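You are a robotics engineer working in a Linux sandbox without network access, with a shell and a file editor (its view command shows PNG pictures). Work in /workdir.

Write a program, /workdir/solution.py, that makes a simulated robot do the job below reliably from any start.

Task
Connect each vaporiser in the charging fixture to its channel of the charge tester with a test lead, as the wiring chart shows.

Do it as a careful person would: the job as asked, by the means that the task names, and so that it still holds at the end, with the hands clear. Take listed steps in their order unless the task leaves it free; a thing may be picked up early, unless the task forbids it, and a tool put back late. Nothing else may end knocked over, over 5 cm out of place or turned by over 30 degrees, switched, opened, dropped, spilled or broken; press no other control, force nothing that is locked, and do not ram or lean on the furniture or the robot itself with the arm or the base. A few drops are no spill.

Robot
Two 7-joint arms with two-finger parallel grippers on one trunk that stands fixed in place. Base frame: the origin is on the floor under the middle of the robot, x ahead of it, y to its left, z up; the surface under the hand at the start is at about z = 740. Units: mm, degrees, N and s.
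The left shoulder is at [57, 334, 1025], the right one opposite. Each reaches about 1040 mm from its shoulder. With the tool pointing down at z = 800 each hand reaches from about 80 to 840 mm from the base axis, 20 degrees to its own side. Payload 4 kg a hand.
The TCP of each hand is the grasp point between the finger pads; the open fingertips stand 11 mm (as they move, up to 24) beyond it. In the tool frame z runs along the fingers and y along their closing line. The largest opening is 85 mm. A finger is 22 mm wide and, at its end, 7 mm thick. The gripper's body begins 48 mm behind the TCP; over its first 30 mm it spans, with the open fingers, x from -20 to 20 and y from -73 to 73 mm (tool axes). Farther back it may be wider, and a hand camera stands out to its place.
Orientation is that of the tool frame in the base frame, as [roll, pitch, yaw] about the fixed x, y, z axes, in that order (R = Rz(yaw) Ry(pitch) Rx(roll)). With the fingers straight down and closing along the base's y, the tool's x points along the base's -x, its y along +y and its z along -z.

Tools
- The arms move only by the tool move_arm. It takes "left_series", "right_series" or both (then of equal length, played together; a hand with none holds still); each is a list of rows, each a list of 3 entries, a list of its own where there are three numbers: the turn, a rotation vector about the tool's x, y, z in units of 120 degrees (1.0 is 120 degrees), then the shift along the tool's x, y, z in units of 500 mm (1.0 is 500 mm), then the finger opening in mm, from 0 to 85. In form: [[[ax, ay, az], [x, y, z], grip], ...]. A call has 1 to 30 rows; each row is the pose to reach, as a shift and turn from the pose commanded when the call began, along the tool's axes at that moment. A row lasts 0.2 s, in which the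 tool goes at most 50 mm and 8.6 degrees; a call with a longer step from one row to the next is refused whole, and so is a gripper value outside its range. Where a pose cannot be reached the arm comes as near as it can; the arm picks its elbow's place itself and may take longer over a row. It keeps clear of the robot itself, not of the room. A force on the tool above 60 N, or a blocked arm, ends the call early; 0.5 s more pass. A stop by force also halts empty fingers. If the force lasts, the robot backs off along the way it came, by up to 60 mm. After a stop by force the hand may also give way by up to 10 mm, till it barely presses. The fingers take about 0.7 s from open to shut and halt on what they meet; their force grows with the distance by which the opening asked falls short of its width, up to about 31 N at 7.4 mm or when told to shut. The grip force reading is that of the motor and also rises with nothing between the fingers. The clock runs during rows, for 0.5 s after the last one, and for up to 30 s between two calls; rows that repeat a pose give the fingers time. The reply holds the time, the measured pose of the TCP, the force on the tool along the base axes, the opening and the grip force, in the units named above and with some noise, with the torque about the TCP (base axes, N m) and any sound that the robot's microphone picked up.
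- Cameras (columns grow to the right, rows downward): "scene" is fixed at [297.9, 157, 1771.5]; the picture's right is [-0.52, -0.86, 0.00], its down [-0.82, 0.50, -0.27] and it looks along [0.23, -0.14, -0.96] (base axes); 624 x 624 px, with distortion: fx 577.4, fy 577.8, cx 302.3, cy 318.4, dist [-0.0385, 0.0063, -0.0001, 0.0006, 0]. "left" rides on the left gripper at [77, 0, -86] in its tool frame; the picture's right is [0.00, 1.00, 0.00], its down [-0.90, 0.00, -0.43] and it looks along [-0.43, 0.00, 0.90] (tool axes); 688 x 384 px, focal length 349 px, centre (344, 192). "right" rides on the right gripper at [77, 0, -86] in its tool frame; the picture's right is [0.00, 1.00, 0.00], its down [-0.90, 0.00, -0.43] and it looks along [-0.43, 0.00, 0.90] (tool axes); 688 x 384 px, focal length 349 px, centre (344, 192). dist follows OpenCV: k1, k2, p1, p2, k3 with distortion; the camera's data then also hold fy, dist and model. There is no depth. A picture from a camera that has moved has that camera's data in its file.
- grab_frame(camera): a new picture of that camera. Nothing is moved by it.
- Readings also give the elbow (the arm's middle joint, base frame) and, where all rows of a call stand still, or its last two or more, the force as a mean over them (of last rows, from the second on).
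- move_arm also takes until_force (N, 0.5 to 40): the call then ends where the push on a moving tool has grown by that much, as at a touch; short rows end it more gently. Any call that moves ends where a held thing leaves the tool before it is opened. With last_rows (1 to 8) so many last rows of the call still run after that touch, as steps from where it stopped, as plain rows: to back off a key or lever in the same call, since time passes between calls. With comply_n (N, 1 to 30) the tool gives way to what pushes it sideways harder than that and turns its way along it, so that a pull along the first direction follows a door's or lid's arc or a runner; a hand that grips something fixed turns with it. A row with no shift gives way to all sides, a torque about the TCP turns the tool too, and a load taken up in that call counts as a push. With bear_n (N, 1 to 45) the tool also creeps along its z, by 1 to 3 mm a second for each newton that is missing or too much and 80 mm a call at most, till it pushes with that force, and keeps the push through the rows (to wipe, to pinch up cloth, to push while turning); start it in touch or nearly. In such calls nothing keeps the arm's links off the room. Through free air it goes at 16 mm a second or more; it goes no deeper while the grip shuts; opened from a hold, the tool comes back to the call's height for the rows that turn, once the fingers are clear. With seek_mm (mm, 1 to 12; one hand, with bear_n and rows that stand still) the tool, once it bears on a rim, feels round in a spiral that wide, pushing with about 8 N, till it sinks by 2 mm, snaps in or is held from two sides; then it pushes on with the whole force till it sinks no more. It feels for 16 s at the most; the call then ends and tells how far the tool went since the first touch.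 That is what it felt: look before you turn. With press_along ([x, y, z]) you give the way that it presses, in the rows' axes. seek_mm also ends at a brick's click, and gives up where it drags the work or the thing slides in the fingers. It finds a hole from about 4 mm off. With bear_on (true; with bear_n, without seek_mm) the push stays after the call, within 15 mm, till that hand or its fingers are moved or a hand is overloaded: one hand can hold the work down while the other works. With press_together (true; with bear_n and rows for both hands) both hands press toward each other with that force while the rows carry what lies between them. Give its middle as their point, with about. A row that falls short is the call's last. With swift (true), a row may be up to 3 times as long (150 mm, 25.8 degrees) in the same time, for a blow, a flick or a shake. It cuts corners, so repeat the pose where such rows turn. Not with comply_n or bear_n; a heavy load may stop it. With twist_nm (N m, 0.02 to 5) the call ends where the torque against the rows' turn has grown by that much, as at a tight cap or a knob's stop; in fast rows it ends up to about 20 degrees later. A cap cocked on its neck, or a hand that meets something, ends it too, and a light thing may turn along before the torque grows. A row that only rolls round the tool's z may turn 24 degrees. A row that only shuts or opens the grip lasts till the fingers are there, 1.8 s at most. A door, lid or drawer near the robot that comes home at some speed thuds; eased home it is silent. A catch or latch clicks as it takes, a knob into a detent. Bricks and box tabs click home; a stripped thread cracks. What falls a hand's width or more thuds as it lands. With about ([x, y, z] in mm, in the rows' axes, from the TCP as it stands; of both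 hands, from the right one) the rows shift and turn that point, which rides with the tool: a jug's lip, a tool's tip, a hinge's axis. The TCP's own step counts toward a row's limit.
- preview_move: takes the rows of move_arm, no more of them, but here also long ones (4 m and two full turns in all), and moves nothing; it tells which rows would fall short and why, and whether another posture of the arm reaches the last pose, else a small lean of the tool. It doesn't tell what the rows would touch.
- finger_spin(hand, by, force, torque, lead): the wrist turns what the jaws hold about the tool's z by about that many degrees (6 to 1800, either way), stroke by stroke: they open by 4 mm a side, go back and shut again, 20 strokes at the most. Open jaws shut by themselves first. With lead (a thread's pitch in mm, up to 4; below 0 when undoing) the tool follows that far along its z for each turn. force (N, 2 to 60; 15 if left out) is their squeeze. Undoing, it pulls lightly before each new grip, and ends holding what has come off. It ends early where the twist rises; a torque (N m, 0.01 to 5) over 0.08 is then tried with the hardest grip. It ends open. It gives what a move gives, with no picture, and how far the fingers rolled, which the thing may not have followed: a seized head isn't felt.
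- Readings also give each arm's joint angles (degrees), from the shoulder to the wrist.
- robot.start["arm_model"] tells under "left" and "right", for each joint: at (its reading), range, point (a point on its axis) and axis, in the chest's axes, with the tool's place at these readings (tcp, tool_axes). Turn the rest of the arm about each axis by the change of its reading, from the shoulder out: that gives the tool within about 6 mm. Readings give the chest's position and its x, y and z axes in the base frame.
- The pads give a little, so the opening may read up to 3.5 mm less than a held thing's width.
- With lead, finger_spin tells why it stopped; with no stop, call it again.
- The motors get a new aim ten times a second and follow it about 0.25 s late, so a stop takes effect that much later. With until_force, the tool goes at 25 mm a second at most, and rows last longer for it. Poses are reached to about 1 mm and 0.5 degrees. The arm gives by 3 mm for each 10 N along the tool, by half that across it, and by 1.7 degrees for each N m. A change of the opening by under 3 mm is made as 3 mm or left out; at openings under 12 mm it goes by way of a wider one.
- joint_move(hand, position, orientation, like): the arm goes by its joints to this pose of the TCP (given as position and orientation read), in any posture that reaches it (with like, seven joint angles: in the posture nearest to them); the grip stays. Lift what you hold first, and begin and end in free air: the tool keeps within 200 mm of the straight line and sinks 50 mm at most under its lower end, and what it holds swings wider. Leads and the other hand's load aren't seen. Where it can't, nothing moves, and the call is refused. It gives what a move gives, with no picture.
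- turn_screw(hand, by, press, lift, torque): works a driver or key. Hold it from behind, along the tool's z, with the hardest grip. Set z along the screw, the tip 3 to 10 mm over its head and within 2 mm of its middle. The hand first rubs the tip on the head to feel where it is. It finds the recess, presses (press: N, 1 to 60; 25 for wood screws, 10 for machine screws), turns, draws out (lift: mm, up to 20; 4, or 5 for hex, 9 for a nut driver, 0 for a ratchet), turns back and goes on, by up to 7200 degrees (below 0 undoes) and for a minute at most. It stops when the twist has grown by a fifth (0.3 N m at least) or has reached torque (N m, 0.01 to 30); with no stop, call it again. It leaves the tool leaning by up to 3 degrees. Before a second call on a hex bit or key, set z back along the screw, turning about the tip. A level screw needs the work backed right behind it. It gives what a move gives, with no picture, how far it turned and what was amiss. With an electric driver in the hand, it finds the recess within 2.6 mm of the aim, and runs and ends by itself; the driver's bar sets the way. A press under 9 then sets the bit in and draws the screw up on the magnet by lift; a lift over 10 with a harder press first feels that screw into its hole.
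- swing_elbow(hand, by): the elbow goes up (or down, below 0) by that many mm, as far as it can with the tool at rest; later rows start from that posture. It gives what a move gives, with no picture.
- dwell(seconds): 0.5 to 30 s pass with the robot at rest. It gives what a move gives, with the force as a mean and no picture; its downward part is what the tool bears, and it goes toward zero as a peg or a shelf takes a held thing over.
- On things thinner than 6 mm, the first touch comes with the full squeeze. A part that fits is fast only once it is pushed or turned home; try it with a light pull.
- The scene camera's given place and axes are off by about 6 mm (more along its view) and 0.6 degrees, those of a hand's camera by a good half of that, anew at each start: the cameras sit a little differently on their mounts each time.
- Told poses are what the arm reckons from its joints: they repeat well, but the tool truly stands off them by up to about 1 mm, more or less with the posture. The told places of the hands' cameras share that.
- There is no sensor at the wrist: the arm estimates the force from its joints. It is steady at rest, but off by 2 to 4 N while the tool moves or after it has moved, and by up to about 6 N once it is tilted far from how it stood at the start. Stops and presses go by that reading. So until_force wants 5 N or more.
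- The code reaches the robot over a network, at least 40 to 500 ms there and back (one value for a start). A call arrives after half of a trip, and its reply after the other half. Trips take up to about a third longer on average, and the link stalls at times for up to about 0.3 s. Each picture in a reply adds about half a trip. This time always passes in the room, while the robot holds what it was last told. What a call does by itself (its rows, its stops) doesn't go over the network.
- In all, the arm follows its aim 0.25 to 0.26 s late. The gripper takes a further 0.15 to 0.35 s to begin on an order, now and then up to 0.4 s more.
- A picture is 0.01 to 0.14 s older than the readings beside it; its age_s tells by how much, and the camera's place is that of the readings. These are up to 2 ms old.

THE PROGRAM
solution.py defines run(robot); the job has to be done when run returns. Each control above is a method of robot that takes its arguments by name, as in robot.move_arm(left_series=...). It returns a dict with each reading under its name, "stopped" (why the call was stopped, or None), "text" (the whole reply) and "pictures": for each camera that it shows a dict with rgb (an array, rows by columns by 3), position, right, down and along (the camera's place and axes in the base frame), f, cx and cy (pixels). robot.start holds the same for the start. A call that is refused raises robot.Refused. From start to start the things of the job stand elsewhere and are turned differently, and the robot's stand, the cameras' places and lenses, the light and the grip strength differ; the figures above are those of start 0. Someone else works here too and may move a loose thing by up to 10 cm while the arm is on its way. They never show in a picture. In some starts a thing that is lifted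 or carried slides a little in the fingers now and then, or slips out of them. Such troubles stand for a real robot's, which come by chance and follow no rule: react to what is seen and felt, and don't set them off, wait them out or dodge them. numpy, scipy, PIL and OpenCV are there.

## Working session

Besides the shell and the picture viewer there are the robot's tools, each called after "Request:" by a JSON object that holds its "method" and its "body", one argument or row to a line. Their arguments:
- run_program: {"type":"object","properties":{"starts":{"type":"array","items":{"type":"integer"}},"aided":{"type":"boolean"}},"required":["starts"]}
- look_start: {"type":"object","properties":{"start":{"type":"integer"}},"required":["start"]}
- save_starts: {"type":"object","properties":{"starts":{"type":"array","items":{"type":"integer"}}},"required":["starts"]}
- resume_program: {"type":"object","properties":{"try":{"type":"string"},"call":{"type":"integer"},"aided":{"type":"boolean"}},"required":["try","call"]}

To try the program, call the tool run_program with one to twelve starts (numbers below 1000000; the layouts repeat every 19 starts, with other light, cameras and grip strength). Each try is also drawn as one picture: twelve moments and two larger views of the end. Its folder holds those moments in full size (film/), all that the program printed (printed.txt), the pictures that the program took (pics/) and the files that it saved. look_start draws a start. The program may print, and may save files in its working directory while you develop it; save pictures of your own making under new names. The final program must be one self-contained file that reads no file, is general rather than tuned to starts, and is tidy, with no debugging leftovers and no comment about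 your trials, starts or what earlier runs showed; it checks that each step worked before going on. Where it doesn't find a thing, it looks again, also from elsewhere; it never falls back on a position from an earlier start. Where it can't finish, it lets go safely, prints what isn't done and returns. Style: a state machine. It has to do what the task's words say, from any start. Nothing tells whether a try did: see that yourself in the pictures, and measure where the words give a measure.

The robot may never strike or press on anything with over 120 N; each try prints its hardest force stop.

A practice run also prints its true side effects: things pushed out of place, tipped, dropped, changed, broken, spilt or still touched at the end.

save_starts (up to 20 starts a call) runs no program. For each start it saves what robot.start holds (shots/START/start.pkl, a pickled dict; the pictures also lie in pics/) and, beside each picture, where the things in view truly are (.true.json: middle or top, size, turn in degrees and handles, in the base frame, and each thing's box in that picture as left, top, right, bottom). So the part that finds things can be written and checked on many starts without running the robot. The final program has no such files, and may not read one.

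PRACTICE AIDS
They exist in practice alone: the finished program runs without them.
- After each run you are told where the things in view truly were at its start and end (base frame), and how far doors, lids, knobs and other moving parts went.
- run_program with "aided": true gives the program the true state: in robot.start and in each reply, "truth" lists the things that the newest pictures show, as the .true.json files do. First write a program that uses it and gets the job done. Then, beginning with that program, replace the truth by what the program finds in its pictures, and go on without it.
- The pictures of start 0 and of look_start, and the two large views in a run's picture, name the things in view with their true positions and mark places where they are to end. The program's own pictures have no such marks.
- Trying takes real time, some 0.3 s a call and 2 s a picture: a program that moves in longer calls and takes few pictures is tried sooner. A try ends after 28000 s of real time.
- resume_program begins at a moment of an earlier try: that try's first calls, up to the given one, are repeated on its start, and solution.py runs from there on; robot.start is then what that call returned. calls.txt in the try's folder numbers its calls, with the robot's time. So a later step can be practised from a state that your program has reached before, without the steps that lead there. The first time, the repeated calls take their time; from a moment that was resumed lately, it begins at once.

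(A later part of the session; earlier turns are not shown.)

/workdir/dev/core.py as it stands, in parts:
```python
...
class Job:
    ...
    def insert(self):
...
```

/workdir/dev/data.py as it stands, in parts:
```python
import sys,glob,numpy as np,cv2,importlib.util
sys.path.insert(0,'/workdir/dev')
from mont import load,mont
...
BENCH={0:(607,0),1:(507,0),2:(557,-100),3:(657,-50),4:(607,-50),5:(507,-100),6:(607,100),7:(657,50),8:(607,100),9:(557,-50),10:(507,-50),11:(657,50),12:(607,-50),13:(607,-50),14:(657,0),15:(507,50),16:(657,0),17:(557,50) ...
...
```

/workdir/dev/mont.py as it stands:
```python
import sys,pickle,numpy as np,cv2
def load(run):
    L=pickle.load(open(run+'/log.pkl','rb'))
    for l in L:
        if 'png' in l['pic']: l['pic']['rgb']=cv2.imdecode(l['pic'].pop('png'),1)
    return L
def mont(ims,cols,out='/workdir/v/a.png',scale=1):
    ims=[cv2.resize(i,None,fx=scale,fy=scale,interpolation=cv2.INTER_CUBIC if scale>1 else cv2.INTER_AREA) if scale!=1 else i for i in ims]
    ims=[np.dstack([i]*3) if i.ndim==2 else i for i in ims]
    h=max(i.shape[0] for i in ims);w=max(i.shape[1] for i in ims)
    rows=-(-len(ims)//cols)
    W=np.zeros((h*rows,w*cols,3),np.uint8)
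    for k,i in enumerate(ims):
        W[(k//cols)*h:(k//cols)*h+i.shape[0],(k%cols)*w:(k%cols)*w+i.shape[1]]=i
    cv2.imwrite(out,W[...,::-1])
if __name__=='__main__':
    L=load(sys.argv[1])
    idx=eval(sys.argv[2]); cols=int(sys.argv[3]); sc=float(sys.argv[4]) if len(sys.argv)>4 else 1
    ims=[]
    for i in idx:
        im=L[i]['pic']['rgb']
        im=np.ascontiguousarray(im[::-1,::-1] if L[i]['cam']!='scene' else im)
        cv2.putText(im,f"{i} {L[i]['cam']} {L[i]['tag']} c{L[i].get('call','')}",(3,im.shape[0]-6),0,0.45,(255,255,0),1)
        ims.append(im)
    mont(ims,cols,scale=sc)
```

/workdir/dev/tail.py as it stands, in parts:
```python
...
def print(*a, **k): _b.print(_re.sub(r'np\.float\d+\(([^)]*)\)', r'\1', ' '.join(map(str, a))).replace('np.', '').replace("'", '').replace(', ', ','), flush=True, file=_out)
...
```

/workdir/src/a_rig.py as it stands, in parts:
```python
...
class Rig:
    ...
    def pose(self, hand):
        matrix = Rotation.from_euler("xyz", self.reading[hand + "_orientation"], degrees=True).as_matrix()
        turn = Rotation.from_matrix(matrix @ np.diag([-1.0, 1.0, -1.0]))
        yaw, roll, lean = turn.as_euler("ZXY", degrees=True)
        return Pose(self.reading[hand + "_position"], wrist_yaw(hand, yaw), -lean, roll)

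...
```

View /workdir/v/a.png

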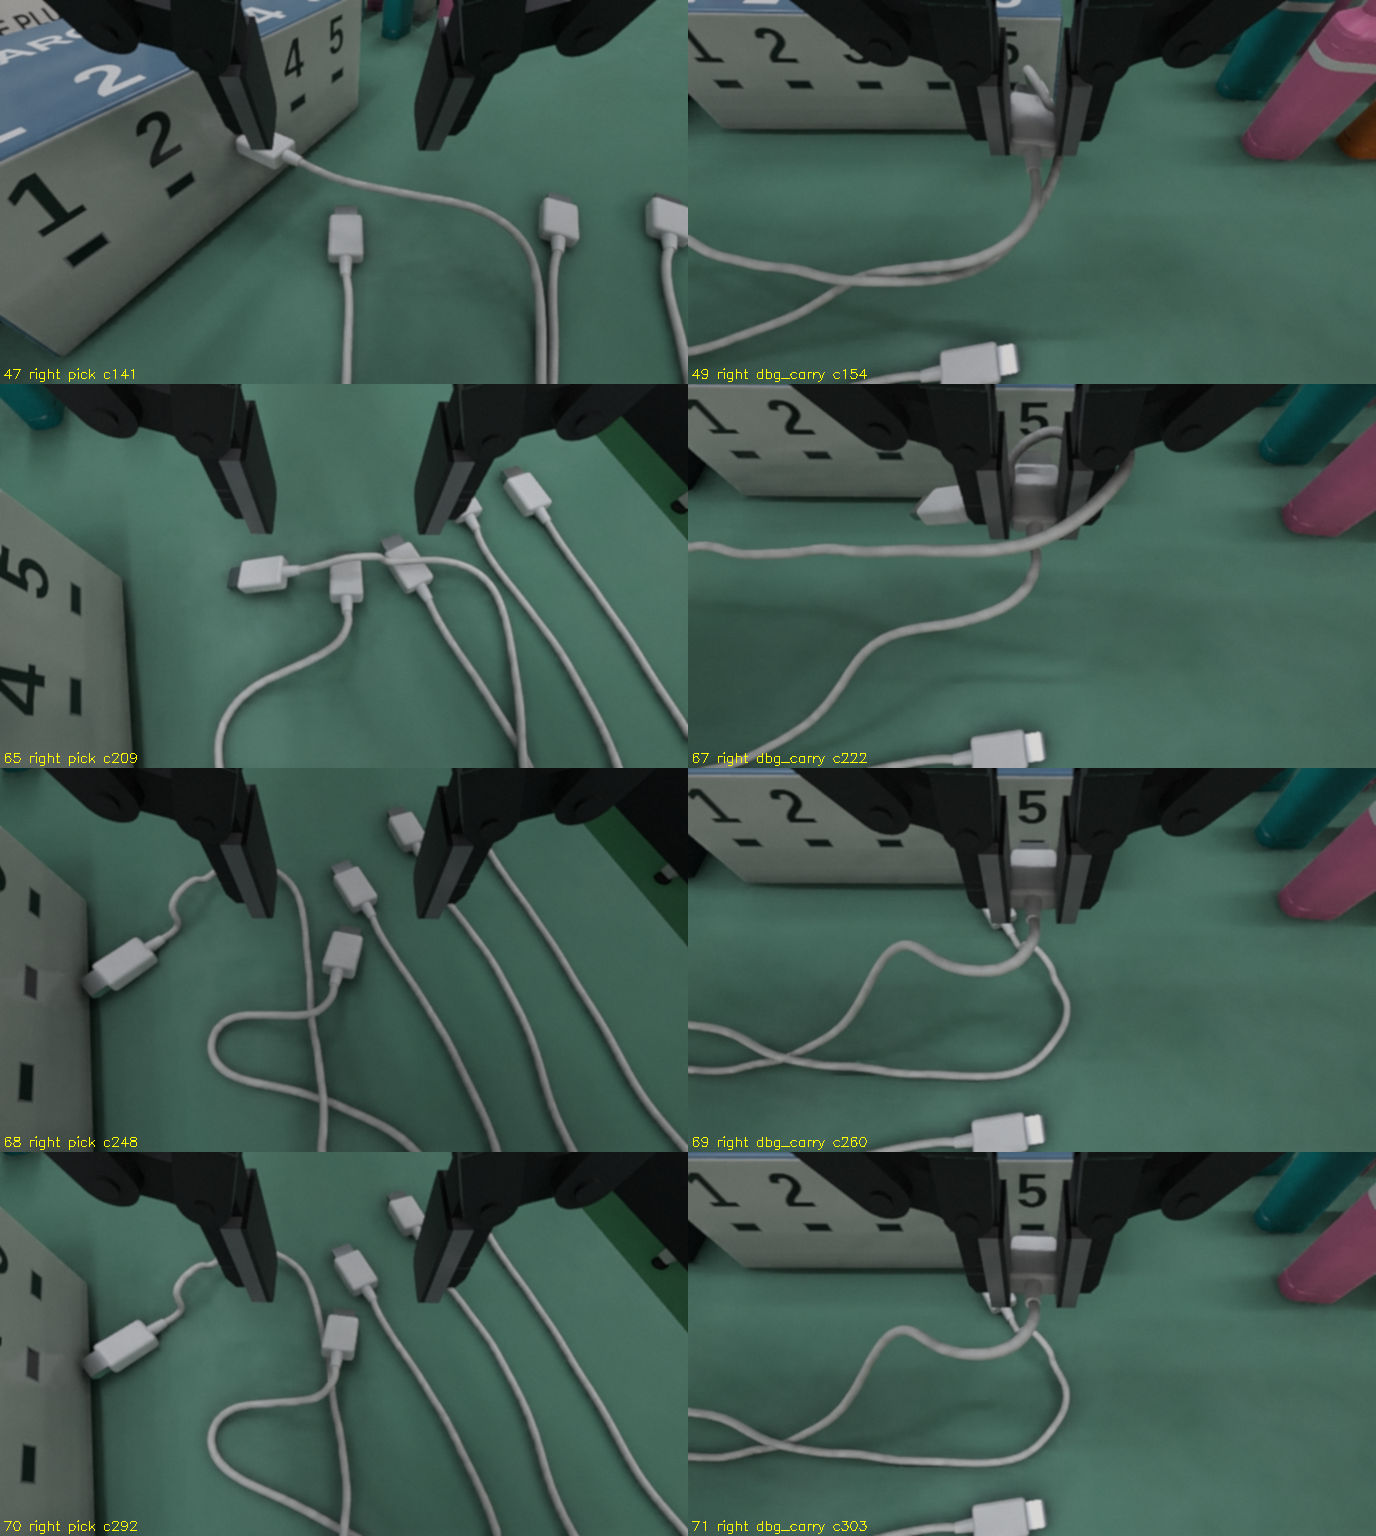

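```bash
cd /workdir && python3 - <<'E'
import sys; sys.path.insert(0,'dev')
from mont import *
ims=[]
for r in ('015_start14','015_start7'):
    L=load('runs/'+r)
    ims+=[np.ascontiguousarray(l['pic']['rgb'][::-1,::-1]) for l in L if l['tag']=='inspect'][:2]
L=load('runs/015_start18')
ims+=[np.ascontiguousarray(l['pic']['rgb'][::-1,::-1]) for l in L if l['call'] in (176,189,217) ]
L=load('runs/015_start6')
ims+=[np.ascontiguousarray(L[i]['pic']['rgb'][::-1,::-1]) for i in (104,105)]
print(len(ims))
mont(ims,2)
E
```

```text
9
```

View /workdir/v/a.png

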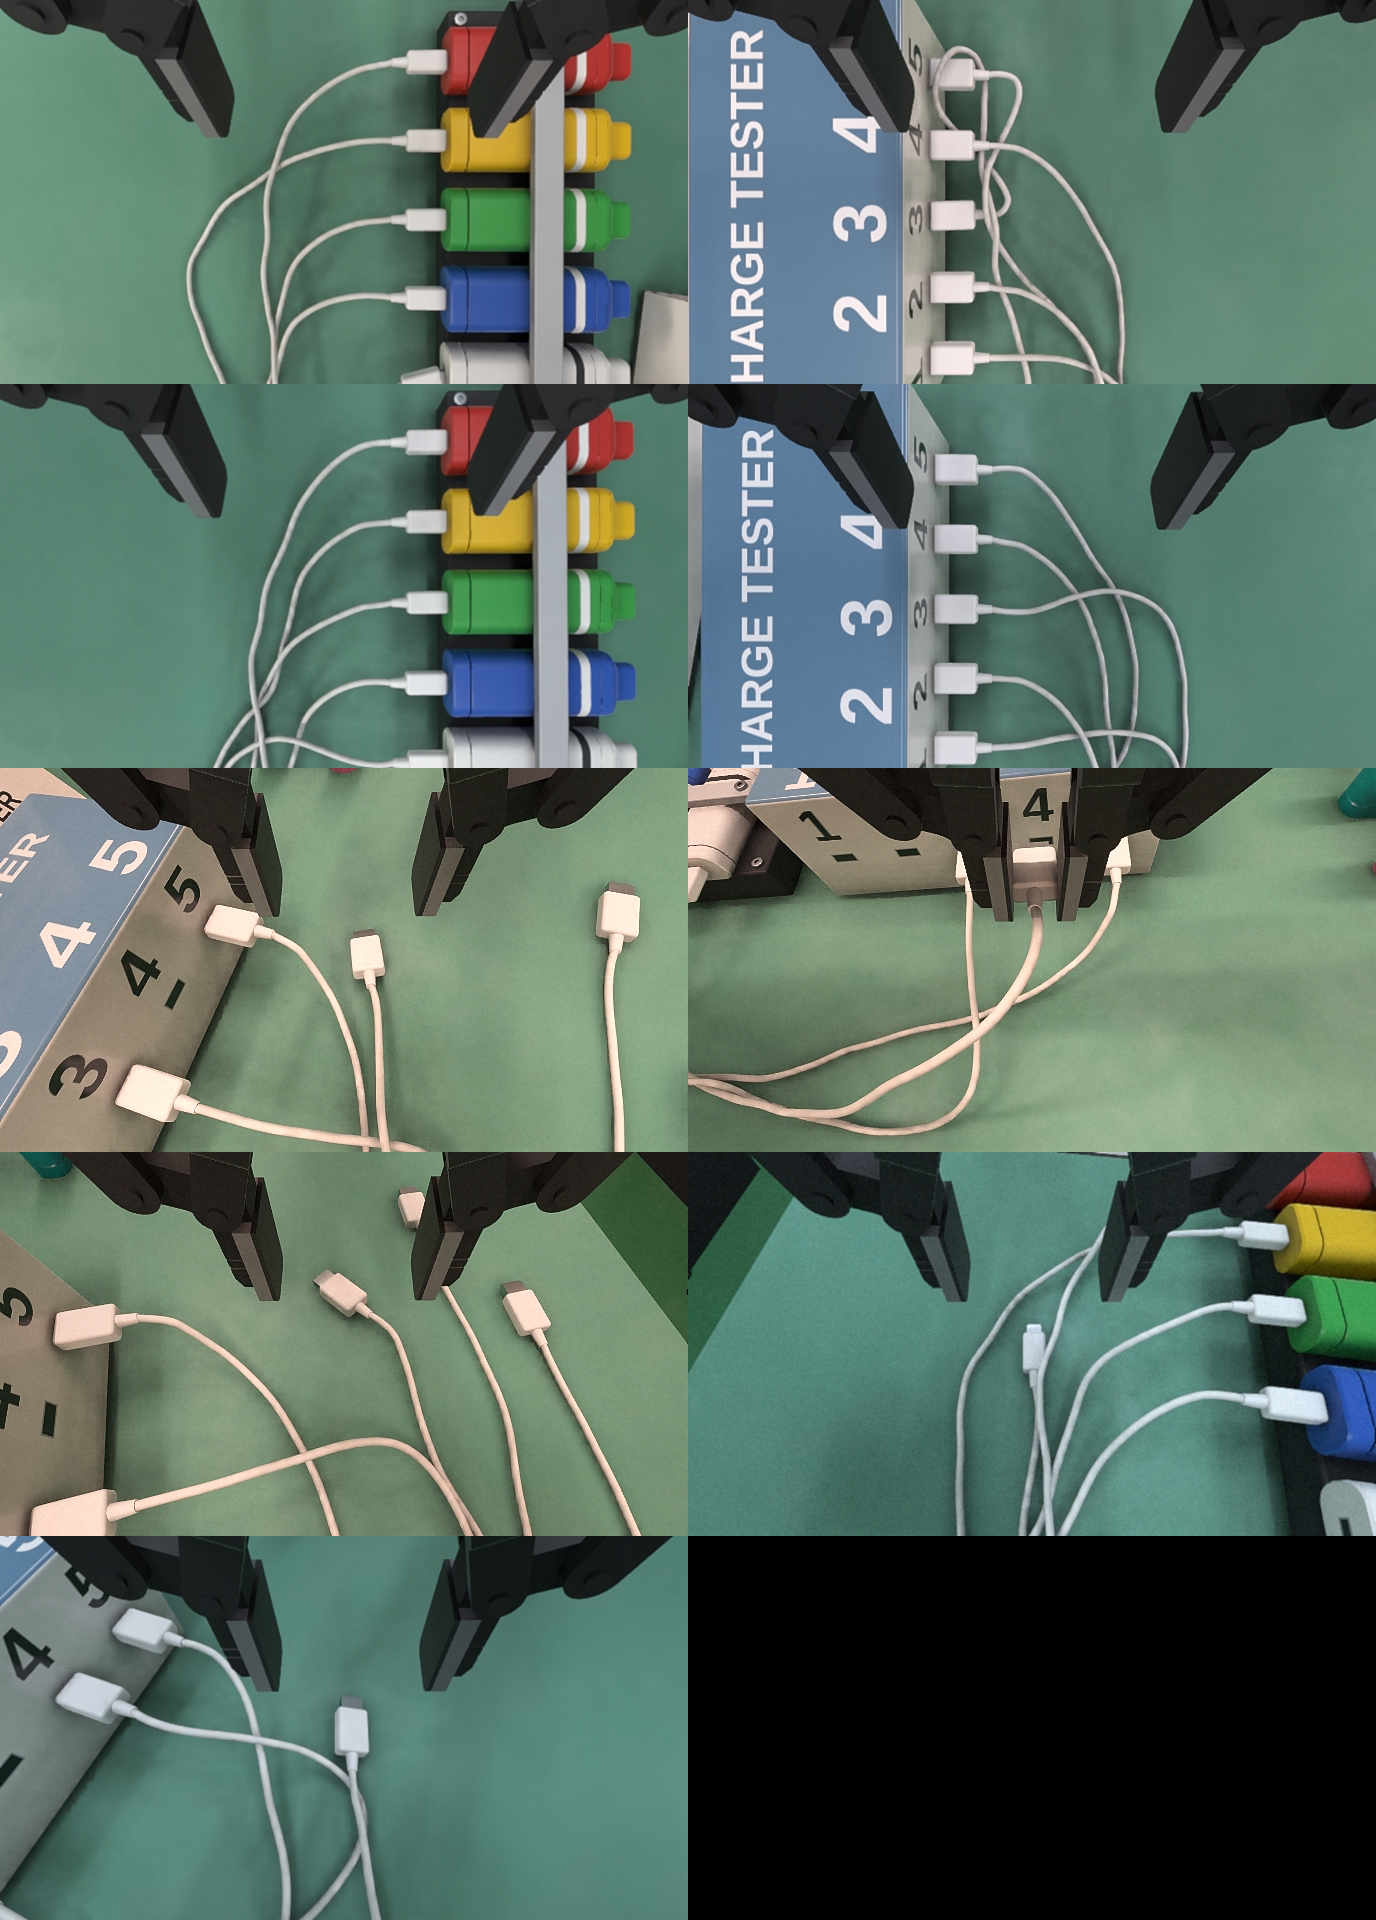

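```bash
cd /workdir && cat dev/data.py | head -30 && cat > /tmp/h1.py <<'E'
import sys,glob,pickle; sys.path.insert(0,'/workdir/dev')
from mont import *
from scipy.spatial.transform import Rotation
items=[]
for r in sorted(glob.glob('/workdir/runs/01[2-9]_start*')):
    try: L=load(r)
    except Exception as e: continue
    for l in L:
        if l['tag']=='dbg_carry' and l.get('truth'):
            h=l['cam']; p=np.array(l['state'][h+'_position'])
            c=[t for t in l['truth'] if t['name']==('small' if h=='left' else 'large')+' plug']
            if not c: continue
            t=min(c,key=lambda t:np.linalg.norm(np.array(t['centre'])-p))
            if np.linalg.norm(np.array(t['centre'])-p)<35: items.append((r[-14:],l,t))
print(len(items)); print(items[0][2])
items.sort(key=lambda i:(i[1]['cam'],i[2]['tilt']))
print([(i[1]['cam'][0],i[2]['tilt']) for i in items])
ims=[]
for cam in ('left','right'):
    sub=[i for i in items if i[1]['cam']==cam]
    pick=sub[:6]+sub[len(sub)//2:len(sub)//2+3]+sub[-3:]
    for r,l,t in pick:
        im=np.ascontiguousarray(l['pic']['rgb'][::-1,::-1][55:195,305:385]); im=cv2.resize(im,None,fx=3,fy=3,interpolation=cv2.INTER_CUBIC)
        cv2.putText(im,f"{t['tilt']} {r[-8:]}",(3,14),0,0.5,(255,255,0),1); ims.append(im)
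mont(ims,6)
E
python3 /tmp/h1.py
```

```text
import sys,glob,numpy as np,cv2,importlib.util
sys.path.insert(0,'/workdir/dev')
from mont import load,mont
np.set_printoptions(suppress=True,linewidth=200,precision=2)
def core():
    src=''.join(open(f).read() for f in sorted(glob.glob('/workdir/src/*.py')))
    open('/workdir/dev/core.py','w').write(src)
    import core as c
    return c
S=core()
BENCH={0:(607,0),1:(507,0),2:(557,-100),3:(657,-50),4:(607,-50),5:(507,-100),6:(607,100),7:(657,50),8:(607,100),9:(557,-50),10:(507,-50),11:(657,50),12:(607,-50),13:(607,-50),14:(657,0),15:(507,50),16:(657,0),17:(557,50),18:(657,-50)}
RUNS={int(r.split('start')[1]):r for r in sorted(glob.glob('/workdir/runs/009_*')+glob.glob('/workdir/runs/010_*')+glob.glob('/workdir/runs/011_*'))}
class Fake:
    def __init__(s,l): s.start=l['state']; s.l=l
    def grab_frame(s,camera): return {'pictures':{camera:s.l['pic']}}
def view(l,mount=None):
    rig=S.Rig(Fake(l))
    if mount is not None: rig.mount[l['cam']]=mount
    v=rig.look(l['cam']); v.pose=rig.pose(l['cam']); v.width=rig.width(l['cam']); v.hand=l['cam']
    return v
def up(im): return np.ascontiguousarray(im[::-1,::-1])
125
{'name': 'small plug', 'centre': [538.0, 94.0, 829.0], 'size': [13.0, 8.0, 40.0], 'yaw': -89.0, 'tilt': 88, 'foot_top_z': [825.0, 834.0]}
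[('l', 83), ('l', 86), ('l', 88), ('l', 89), ('l', 89), ('l', 89), ('l', 89), ('l', 90), ('l', 90), ('l', 90), ('l', 90), ('l', 90), ('l', 90), ('l', 90), ('l', 90), ('l', 90), ('l', 90), ('l', 90), ('l', 90), ('l', 90), ('l', 90), ('l', 90), ('l', 90), ('l', 90), ('l', 90), ('l', 90), ('l', 90), ('l', 90), ('l', 90), ('l', 90), ('l', 90), ('l', 90), ('l', 90), ('l', 90), ('l', 90), ('l', 90), ('l', 90), ('l', 90), ('l', 90), ('l', 90), ('l', 90), ('l', 90), ('l', 90), ('l', 90), ('l', 90), ('l', 90), ('l', 90), ('l', 90), ('l', 90), ('l', 90), ('l', 91), ('l', 91), ('l', 91), ('l', 92), ('l', 92), ('l', 92), ('l', 92), ('l', 92), ('l', 93), ('l', 95), ('l', 100), ('r', 72), ('r', 72), ('r', 73), ('r', 76), ('r', 85), ('r', 86), ('r', 87), ('r', 88), ('r', 88), ('r', 88), ('r', 89), ('r', 89), ('r', 90), ('r', 90), ('r', 90), ('r', 90), ('r', 90), ('r', 90), ('r', 90), ('r', 90), ('r', 90), ('r', 90), ('r', 90), ('r', 90), ('r', 90), ('r', 90), ('r', 90), ('r', 90), ('r', 90), ('r', 90), ('r', 90), ('r', 90), ('r', 90), ('r', 90), ('r', 90), ('r', 90), ('r', 90), ('r', 90), ('r', 90), ('r', 90), ('r', 90), ('r', 90), ('r', 90), ('r', 90), ('r', 90), ('r', 90), ('r', 90), ('r', 90), ('r', 90), ('r', 90), ('r', 90), ('r', 90), ('r', 90), ('r', 90), ('r', 90), ('r', 90), ('r', 90), ('r', 90), ('r', 91), ('r', 91), ('r', 93), ('r', 93), ('r', 95), ('r', 95)]
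```

View /workdir/v/a.png

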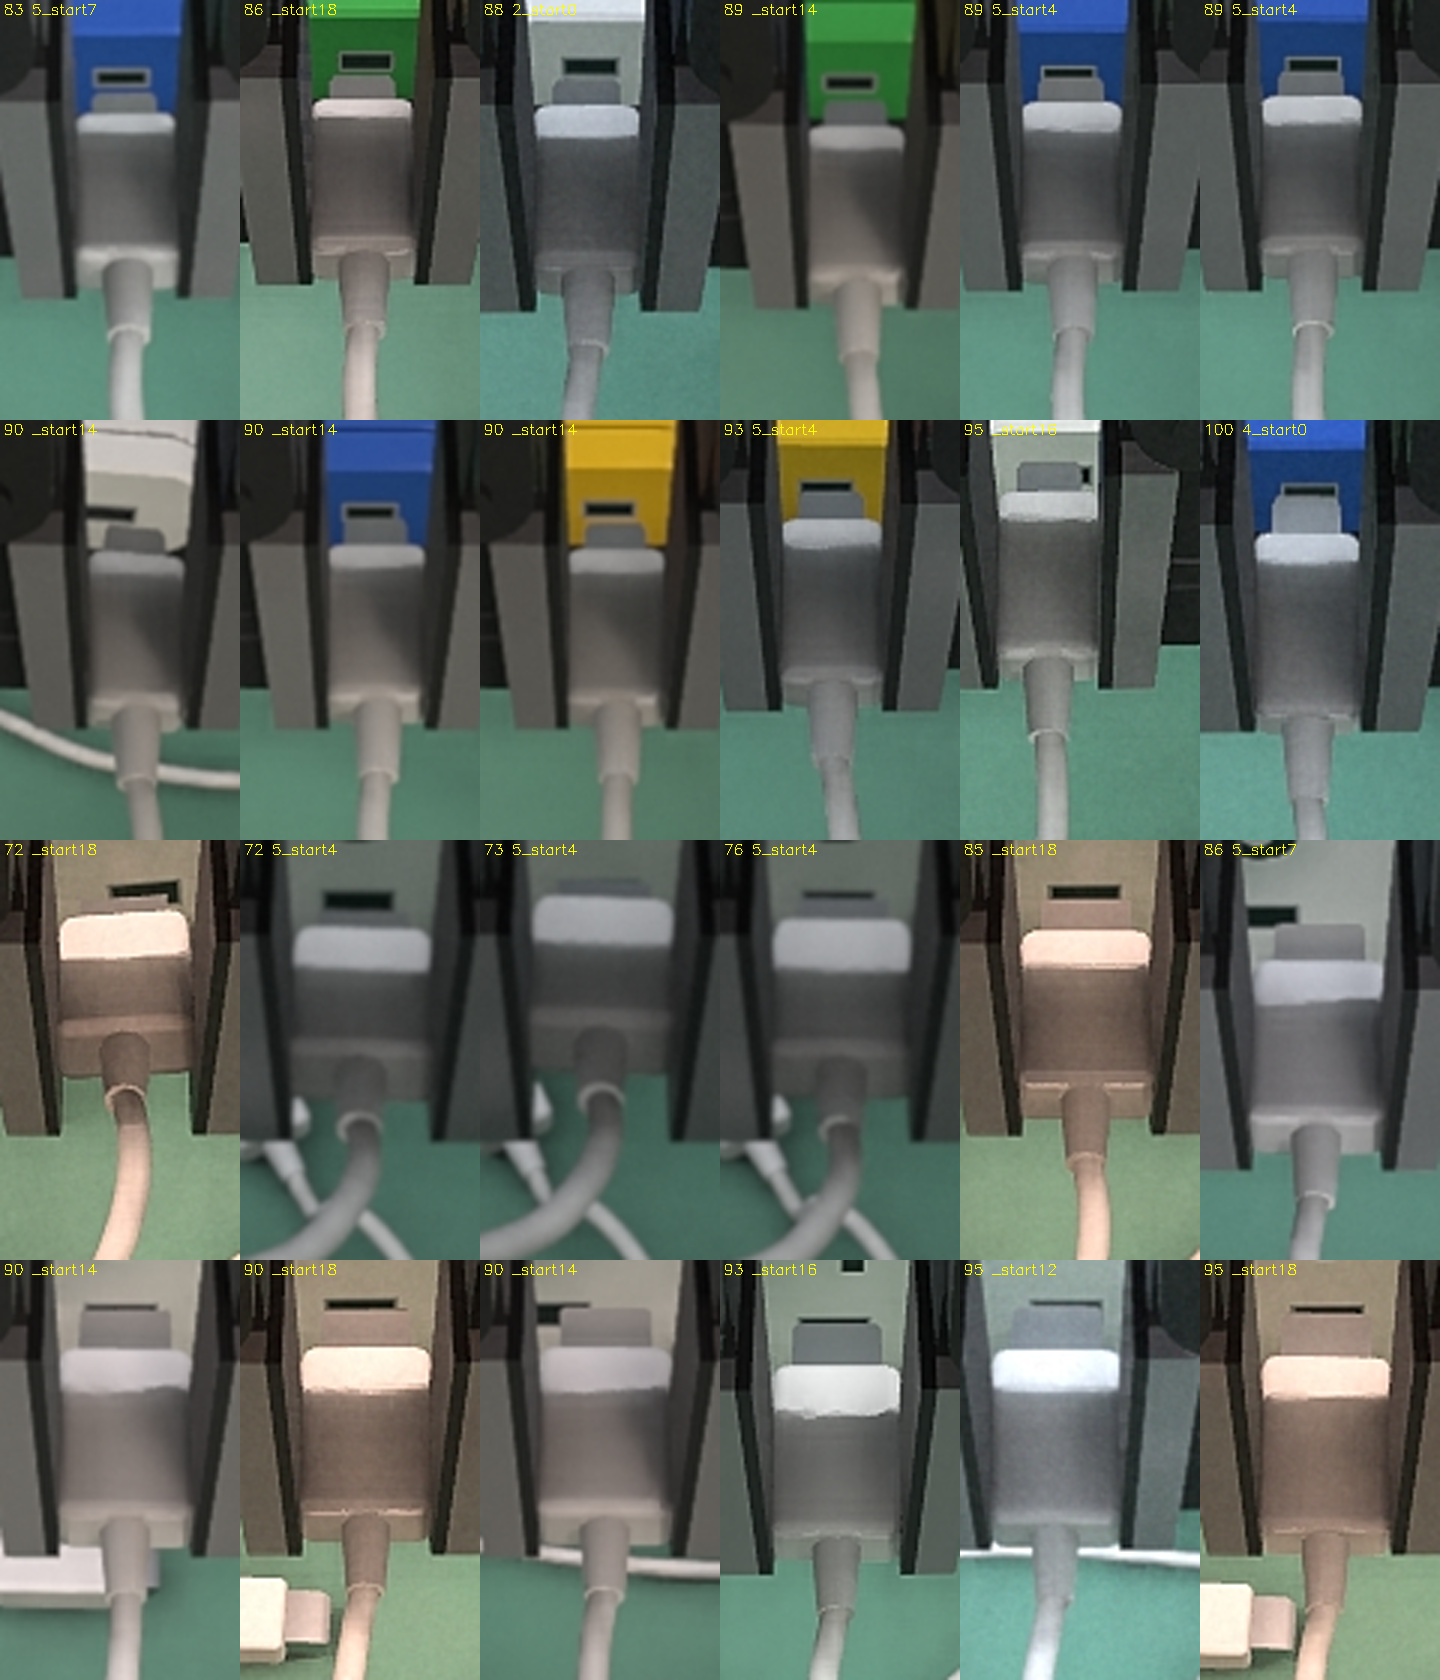

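```bash
cd /workdir && sed -n 1,60p src/c_bench.py; cat /tmp/t2.py; ls shots | head -50 | tr '\n' ' '
```

```text
# ---------------------------------------------------------------- fixture, tester and chart

@dataclass(frozen=True)
class Kind:
    """A kind of plug with its row of sockets, and the hand that works it."""
    name: str
    hand: str
    length: float        # of the plug's body
    width: float
    height: float
    nose: float          # length of the metal nose
    nose_width: float
    pitch: float         # between sockets
    socket: tuple        # width and height of a socket's rim
    housing: tuple       # half length and height of what holds the sockets
    setback: float       # the fingers take the body this far behind its middle


SMALL = Kind("small", "left", 24.0, 13.0, 8.0, 7.0, 8.5, 48.0, (11.3, 5.3), (132.0, 53.0), 2.0)
LARGE = Kind("large", "right", 26.0, 17.0, 9.0, 9.0, 12.0, 42.0, (14.5, 6.8), (117.0, 82.0), 4.0)
KINDS = (SMALL, LARGE)
BENCH_HEIGHT = 740.0
SOCKET_HEIGHT = 40.0
SOCKET_SHADE = 1.3      # seen from above, a socket's dark opening appears this far below its axis
LINE = 64
HUES = {"red": 0.0, "yellow": 48.0, "green": 130.0, "blue": 222.0}


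@dataclass
class Row:
    """Five sockets side by side, counted from the left; plugs go in along the heading."""
    kind: Kind
    middle: np.ndarray
    heading: float

    def socket(self, index):
        return self.middle + np.multiply.outer(2.0 - np.asarray(index), self.kind.pitch * unit(self.heading + 90.0))

    def patch(self, index, across, up):
        """Points on the face around a socket, as the rows and columns of an upright picture."""
        return self.socket(index) + across[None, :, None] * unit(self.heading - 90.0) + up[:, None, None] * UP

    @property
    def mat(self):
        return self.middle[2] + SOCKET_SHADE - SOCKET_HEIGHT


def colour_masks(rgb):
    """A mask for each strong colour, once the palest things in the picture are made neutral."""
    smooth = cv2.blur(rgb, (3, 3)).astype(np.float32) / 255.0
    pale = smooth.min(axis=2)
    white = smooth[pale >= np.percentile(pale, 98)].mean(axis=0)
    hue, saturation, value = cv2.split(cv2.cvtColor(smooth * (white.mean() / white), cv2.COLOR_RGB2HSV))
    return {name: (np.abs(wrap(hue - wanted)) < 13.0) & (saturation > 0.48) & (value > 0.2)
            for name, wanted in HUES.items()}


def blobs(mask, least):
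from data import *
import pickle,time
M=pickle.load(open('dev/mounts.pkl','rb')); ims=[]
for s in range(19):
    if s==17: continue
    L=load(RUNS[s]); F,y0=BENCH[s]
    rows={S.SMALL:S.Row(S.SMALL,np.array([F,y0+190,780.]),0),S.LARGE:S.Row(S.LARGE,np.array([F,y0-95,780.]),0)}
    t=time.time(); vs=[view(l,M[s,l['cam']]) for l in L if l['tag']=='survey']
    m=S.MatMap(vs,(F-340,y0-450),(F+80,y0+400),740); room=S.Room(m,rows,{k:[] for k in rows})
    P=m.plugs(room.floor); t1=time.time()-t
    G=[room.plan_grasp(p) for p in P]
    print(s,len(P),'%.2f'%min(p.score for p in P),np.round([t1,time.time()-t],1),[(p.kind.name[0],round(F-p.place[0]),None if g is None else (g.pose.roll,g.pose.tilt,g.opening,round(g.cost))) for p,g in zip(P,G) if g is None or g.cost>1])
    im=np.dstack([m.white*200+room.heights*.5*0,m.white*200+room.floor*50,m.white*100+room.heights*1.3]).clip(0,255).astype(np.uint8)
    for p in P: cv2.circle(im,tuple((p.place[:2]-m.low)[::-1].astype(int).tolist()),6,(255,0,0),2)
    im=up(im); cv2.putText(im,str(s),(50,25),0,0.8,(255,255,0),2); ims.append(im)
mont([ims[i] for i in (0,5,6,12)],2,scale=.8)
0 1 10 11 12 13 14 15 16 17 18 19 2 20 21 22 23 24 25 26 27 28 29 3 30 31 32 33 34 35 36 37 4 5 6 7 8 9 
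```

```bash
cd /workdir && cat > /tmp/cov.py <<'E'
from data import *
import json,itertools
links=[(94,-95),(142,-179),(190,-137),(238,-11),(286,-53)]
def cover(link,pl,F,y0):
    span=link[0]-link[1]; depth=15+0.42*np.sqrt(420**2-span**2)
    if not len(pl): return 0
    o=(np.array(pl)[:,:2]-[F,y0+sum(link)/2])/[depth+25,span/2+30]
    return np.maximum(0,1-np.linalg.norm(o,3,axis=1)).sum()
for s in range(19):
    T=json.load(open(glob.glob(f'shots/{s}/pics/*scene.true.json')[0]))
    T=T['things'] if isinstance(T,dict) and 'things' in T else T
    F,y0=BENCH[s]; leads=[]
    for t in T:
        if t['name']=='test lead': leads.append([])
        elif t['name'].endswith('plug') and leads: leads[-1].append(t.get('centre') or t.get('middle'))
    leads.sort(key=lambda l:-max(p[0] for p in l) if l else 0)
    out=[];o2=[];op=list(links)
    for k,l in enumerate(leads):
        rest=[p for m in leads[k+1:] for p in m]
        out.append(round(cover(links[k],rest,F,y0),2))
        b=min(op,key=lambda li:cover(li,rest,F,y0)); op.remove(b); o2.append((links.index(b),round(cover(b,rest,F,y0),2)))
    print(s,[[(int(F-p[0]),int(p[1]-y0)) for p in l] for l in leads],np.array(out),[(a,float(b)) for a,b in o2 if b or a!=o2.index((a,b))])
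E
./py /tmp/cov.py
```

```text
0 [[(51, 227), (88, -231)], [(103, 291), (101, -169)], [(170, 214), (134, -244)], [(245, 185), (172, -266)], [(204, 200), (250, -256)]] [0. 0. 0. 0. 0.] []
1 [[(29, 175), (138, -271)], [(36, 269), (161, -171)], [(183, 170), (86, -272)], [(135, 191), (197, -263)], [(234, 254), (271, -204)]] [0. 0. 0. 0. 0.] []
2 [[(116, 287), (49, -161)], [(72, 206), (53, -242)], [(216, 168), (127, -282)], [(213, 276), (174, -164)], [(281, 176), (216, -279)]] [0. 0. 0. 0. 0.] []
3 [[(40, 175), (20, -284)], [(121, 163), (89, -295)], [(170, 259), (171, -200)], [(206, 223), (211, -237)], [(275, 273), (268, -187)]] [0. 0. 0. 0. 0.] []
4 [[(24, 180), (15, -279)], [(36, 255), (37, -203)], [(174, 295), (151, -164)], [(215, 263), (203, -197)], [(264, 271), (246, -188)]] [0. 0. 0. 0. 0.] []
5 [[(33, 305), (70, -153)], [(145, 304), (133, -156)], [(179, 281), (163, -175)], [(171, 197), (174, -252)], [(209, 294), (200, -165)]] [0. 0. 0. 0. 0.] []
6 [[(44, 275), (31, -185)], [(94, 201), (39, -255)], [(132, 213), (126, -247)], [(206, 260), (216, -200)], [(278, 223), (276, -237)]] [0. 0. 0. 0. 0.] []
7 [[(25, 225), (3, -233)], [(11, 159), (40, -299)], [(212, 167), (95, -277)], [(100, 266), (140, -191)], [(137, 190), (210, -261)]] [0.   0.   0.   0.18 0.  ] [(4, 0.03), (3, 0.0)]
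8 [[(30, 295), (53, -164)], [(45, 193), (101, -263)], [(139, 268), (143, -189)], [(148, 196), (159, -259)], [(208, 232), (199, -228)]] [0. 0. 0. 0. 0.] []
9 [[(76, 268), (82, -192)], [(127, 181), (87, -277)], [(175, 270), (148, -189)], [(239, 194), (156, -257)], [(214, 264), (219, -192)]] [0. 0. 0. 0. 0.] []
10 [[(46, 211), (104, -244)], [(120, 289), (86, -169)], [(139, 180), (247, -256)], [(181, 287), (175, -170)], [(216, 203), (193, -254)]] [0. 0. 0. 0. 0.] []
11 [[(57, 202), (15, -256)], [(95, 198), (107, -262)], [(158, 156), (161, -304)], [(180, 241), (191, -218)], [(303, 225), (297, -235)]] [0. 0. 0. 0. 0.] []
12 [[(24, 231), (45, -228)], [(88, 159), (83, -300)], [(128, 253), (118, -207)], [(226, 291), (162, -165)], [(229, 204), (185, -253)]] [0. 0. 0. 0. 0.] []
13 [[(35, 218), (73, -240)], [(88, 206), (128, -252)], [(138, 206), (189, -250)], [(158, 147), (230, -307)], [(199, 303), (226, -156)]] [0. 0. 0. 0. 0.] []
14 [[(28, 294), (37, -165)], [(44, 213), (98, -243)], [(106, 267), (140, -192)], [(268, 181), (185, -269)], [(196, 271), (270, -182)]] [0. 0. 0. 0. 0.] []
15 [[(41, 200), (80, -258)], [(154, 293), (122, -166)], [(161, 195), (169, -265)], [(221, 270), (229, -189)], [(275, 230), (289, -230)]] [0. 0. 0. 0. 0.] []
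16 [[(116, 212), (65, -245)], [(181, 177), (141, -281)], [(143, 143), (253, -303)], [(224, 218), (285, -238)], [(267, 238), (264, -214)]] [0. 0. 0. 0. 0.] []
17 [[(100, 144), (16, -302)], [(86, 309), (63, -148)], [(160, 191), (139, -269)], [(190, 291), (191, -169)], [(261, 209), (255, -251)]] [0. 0. 0. 0. 0.] []
18 [[(-10, 126), (119, -298)], [(28, 308), (51, -150)], [(106, 208), (68, -245)], [(177, 214), (203, -245)], [(234, 309), (240, -151)]] [0. 0. 0. 0. 0.] []
```

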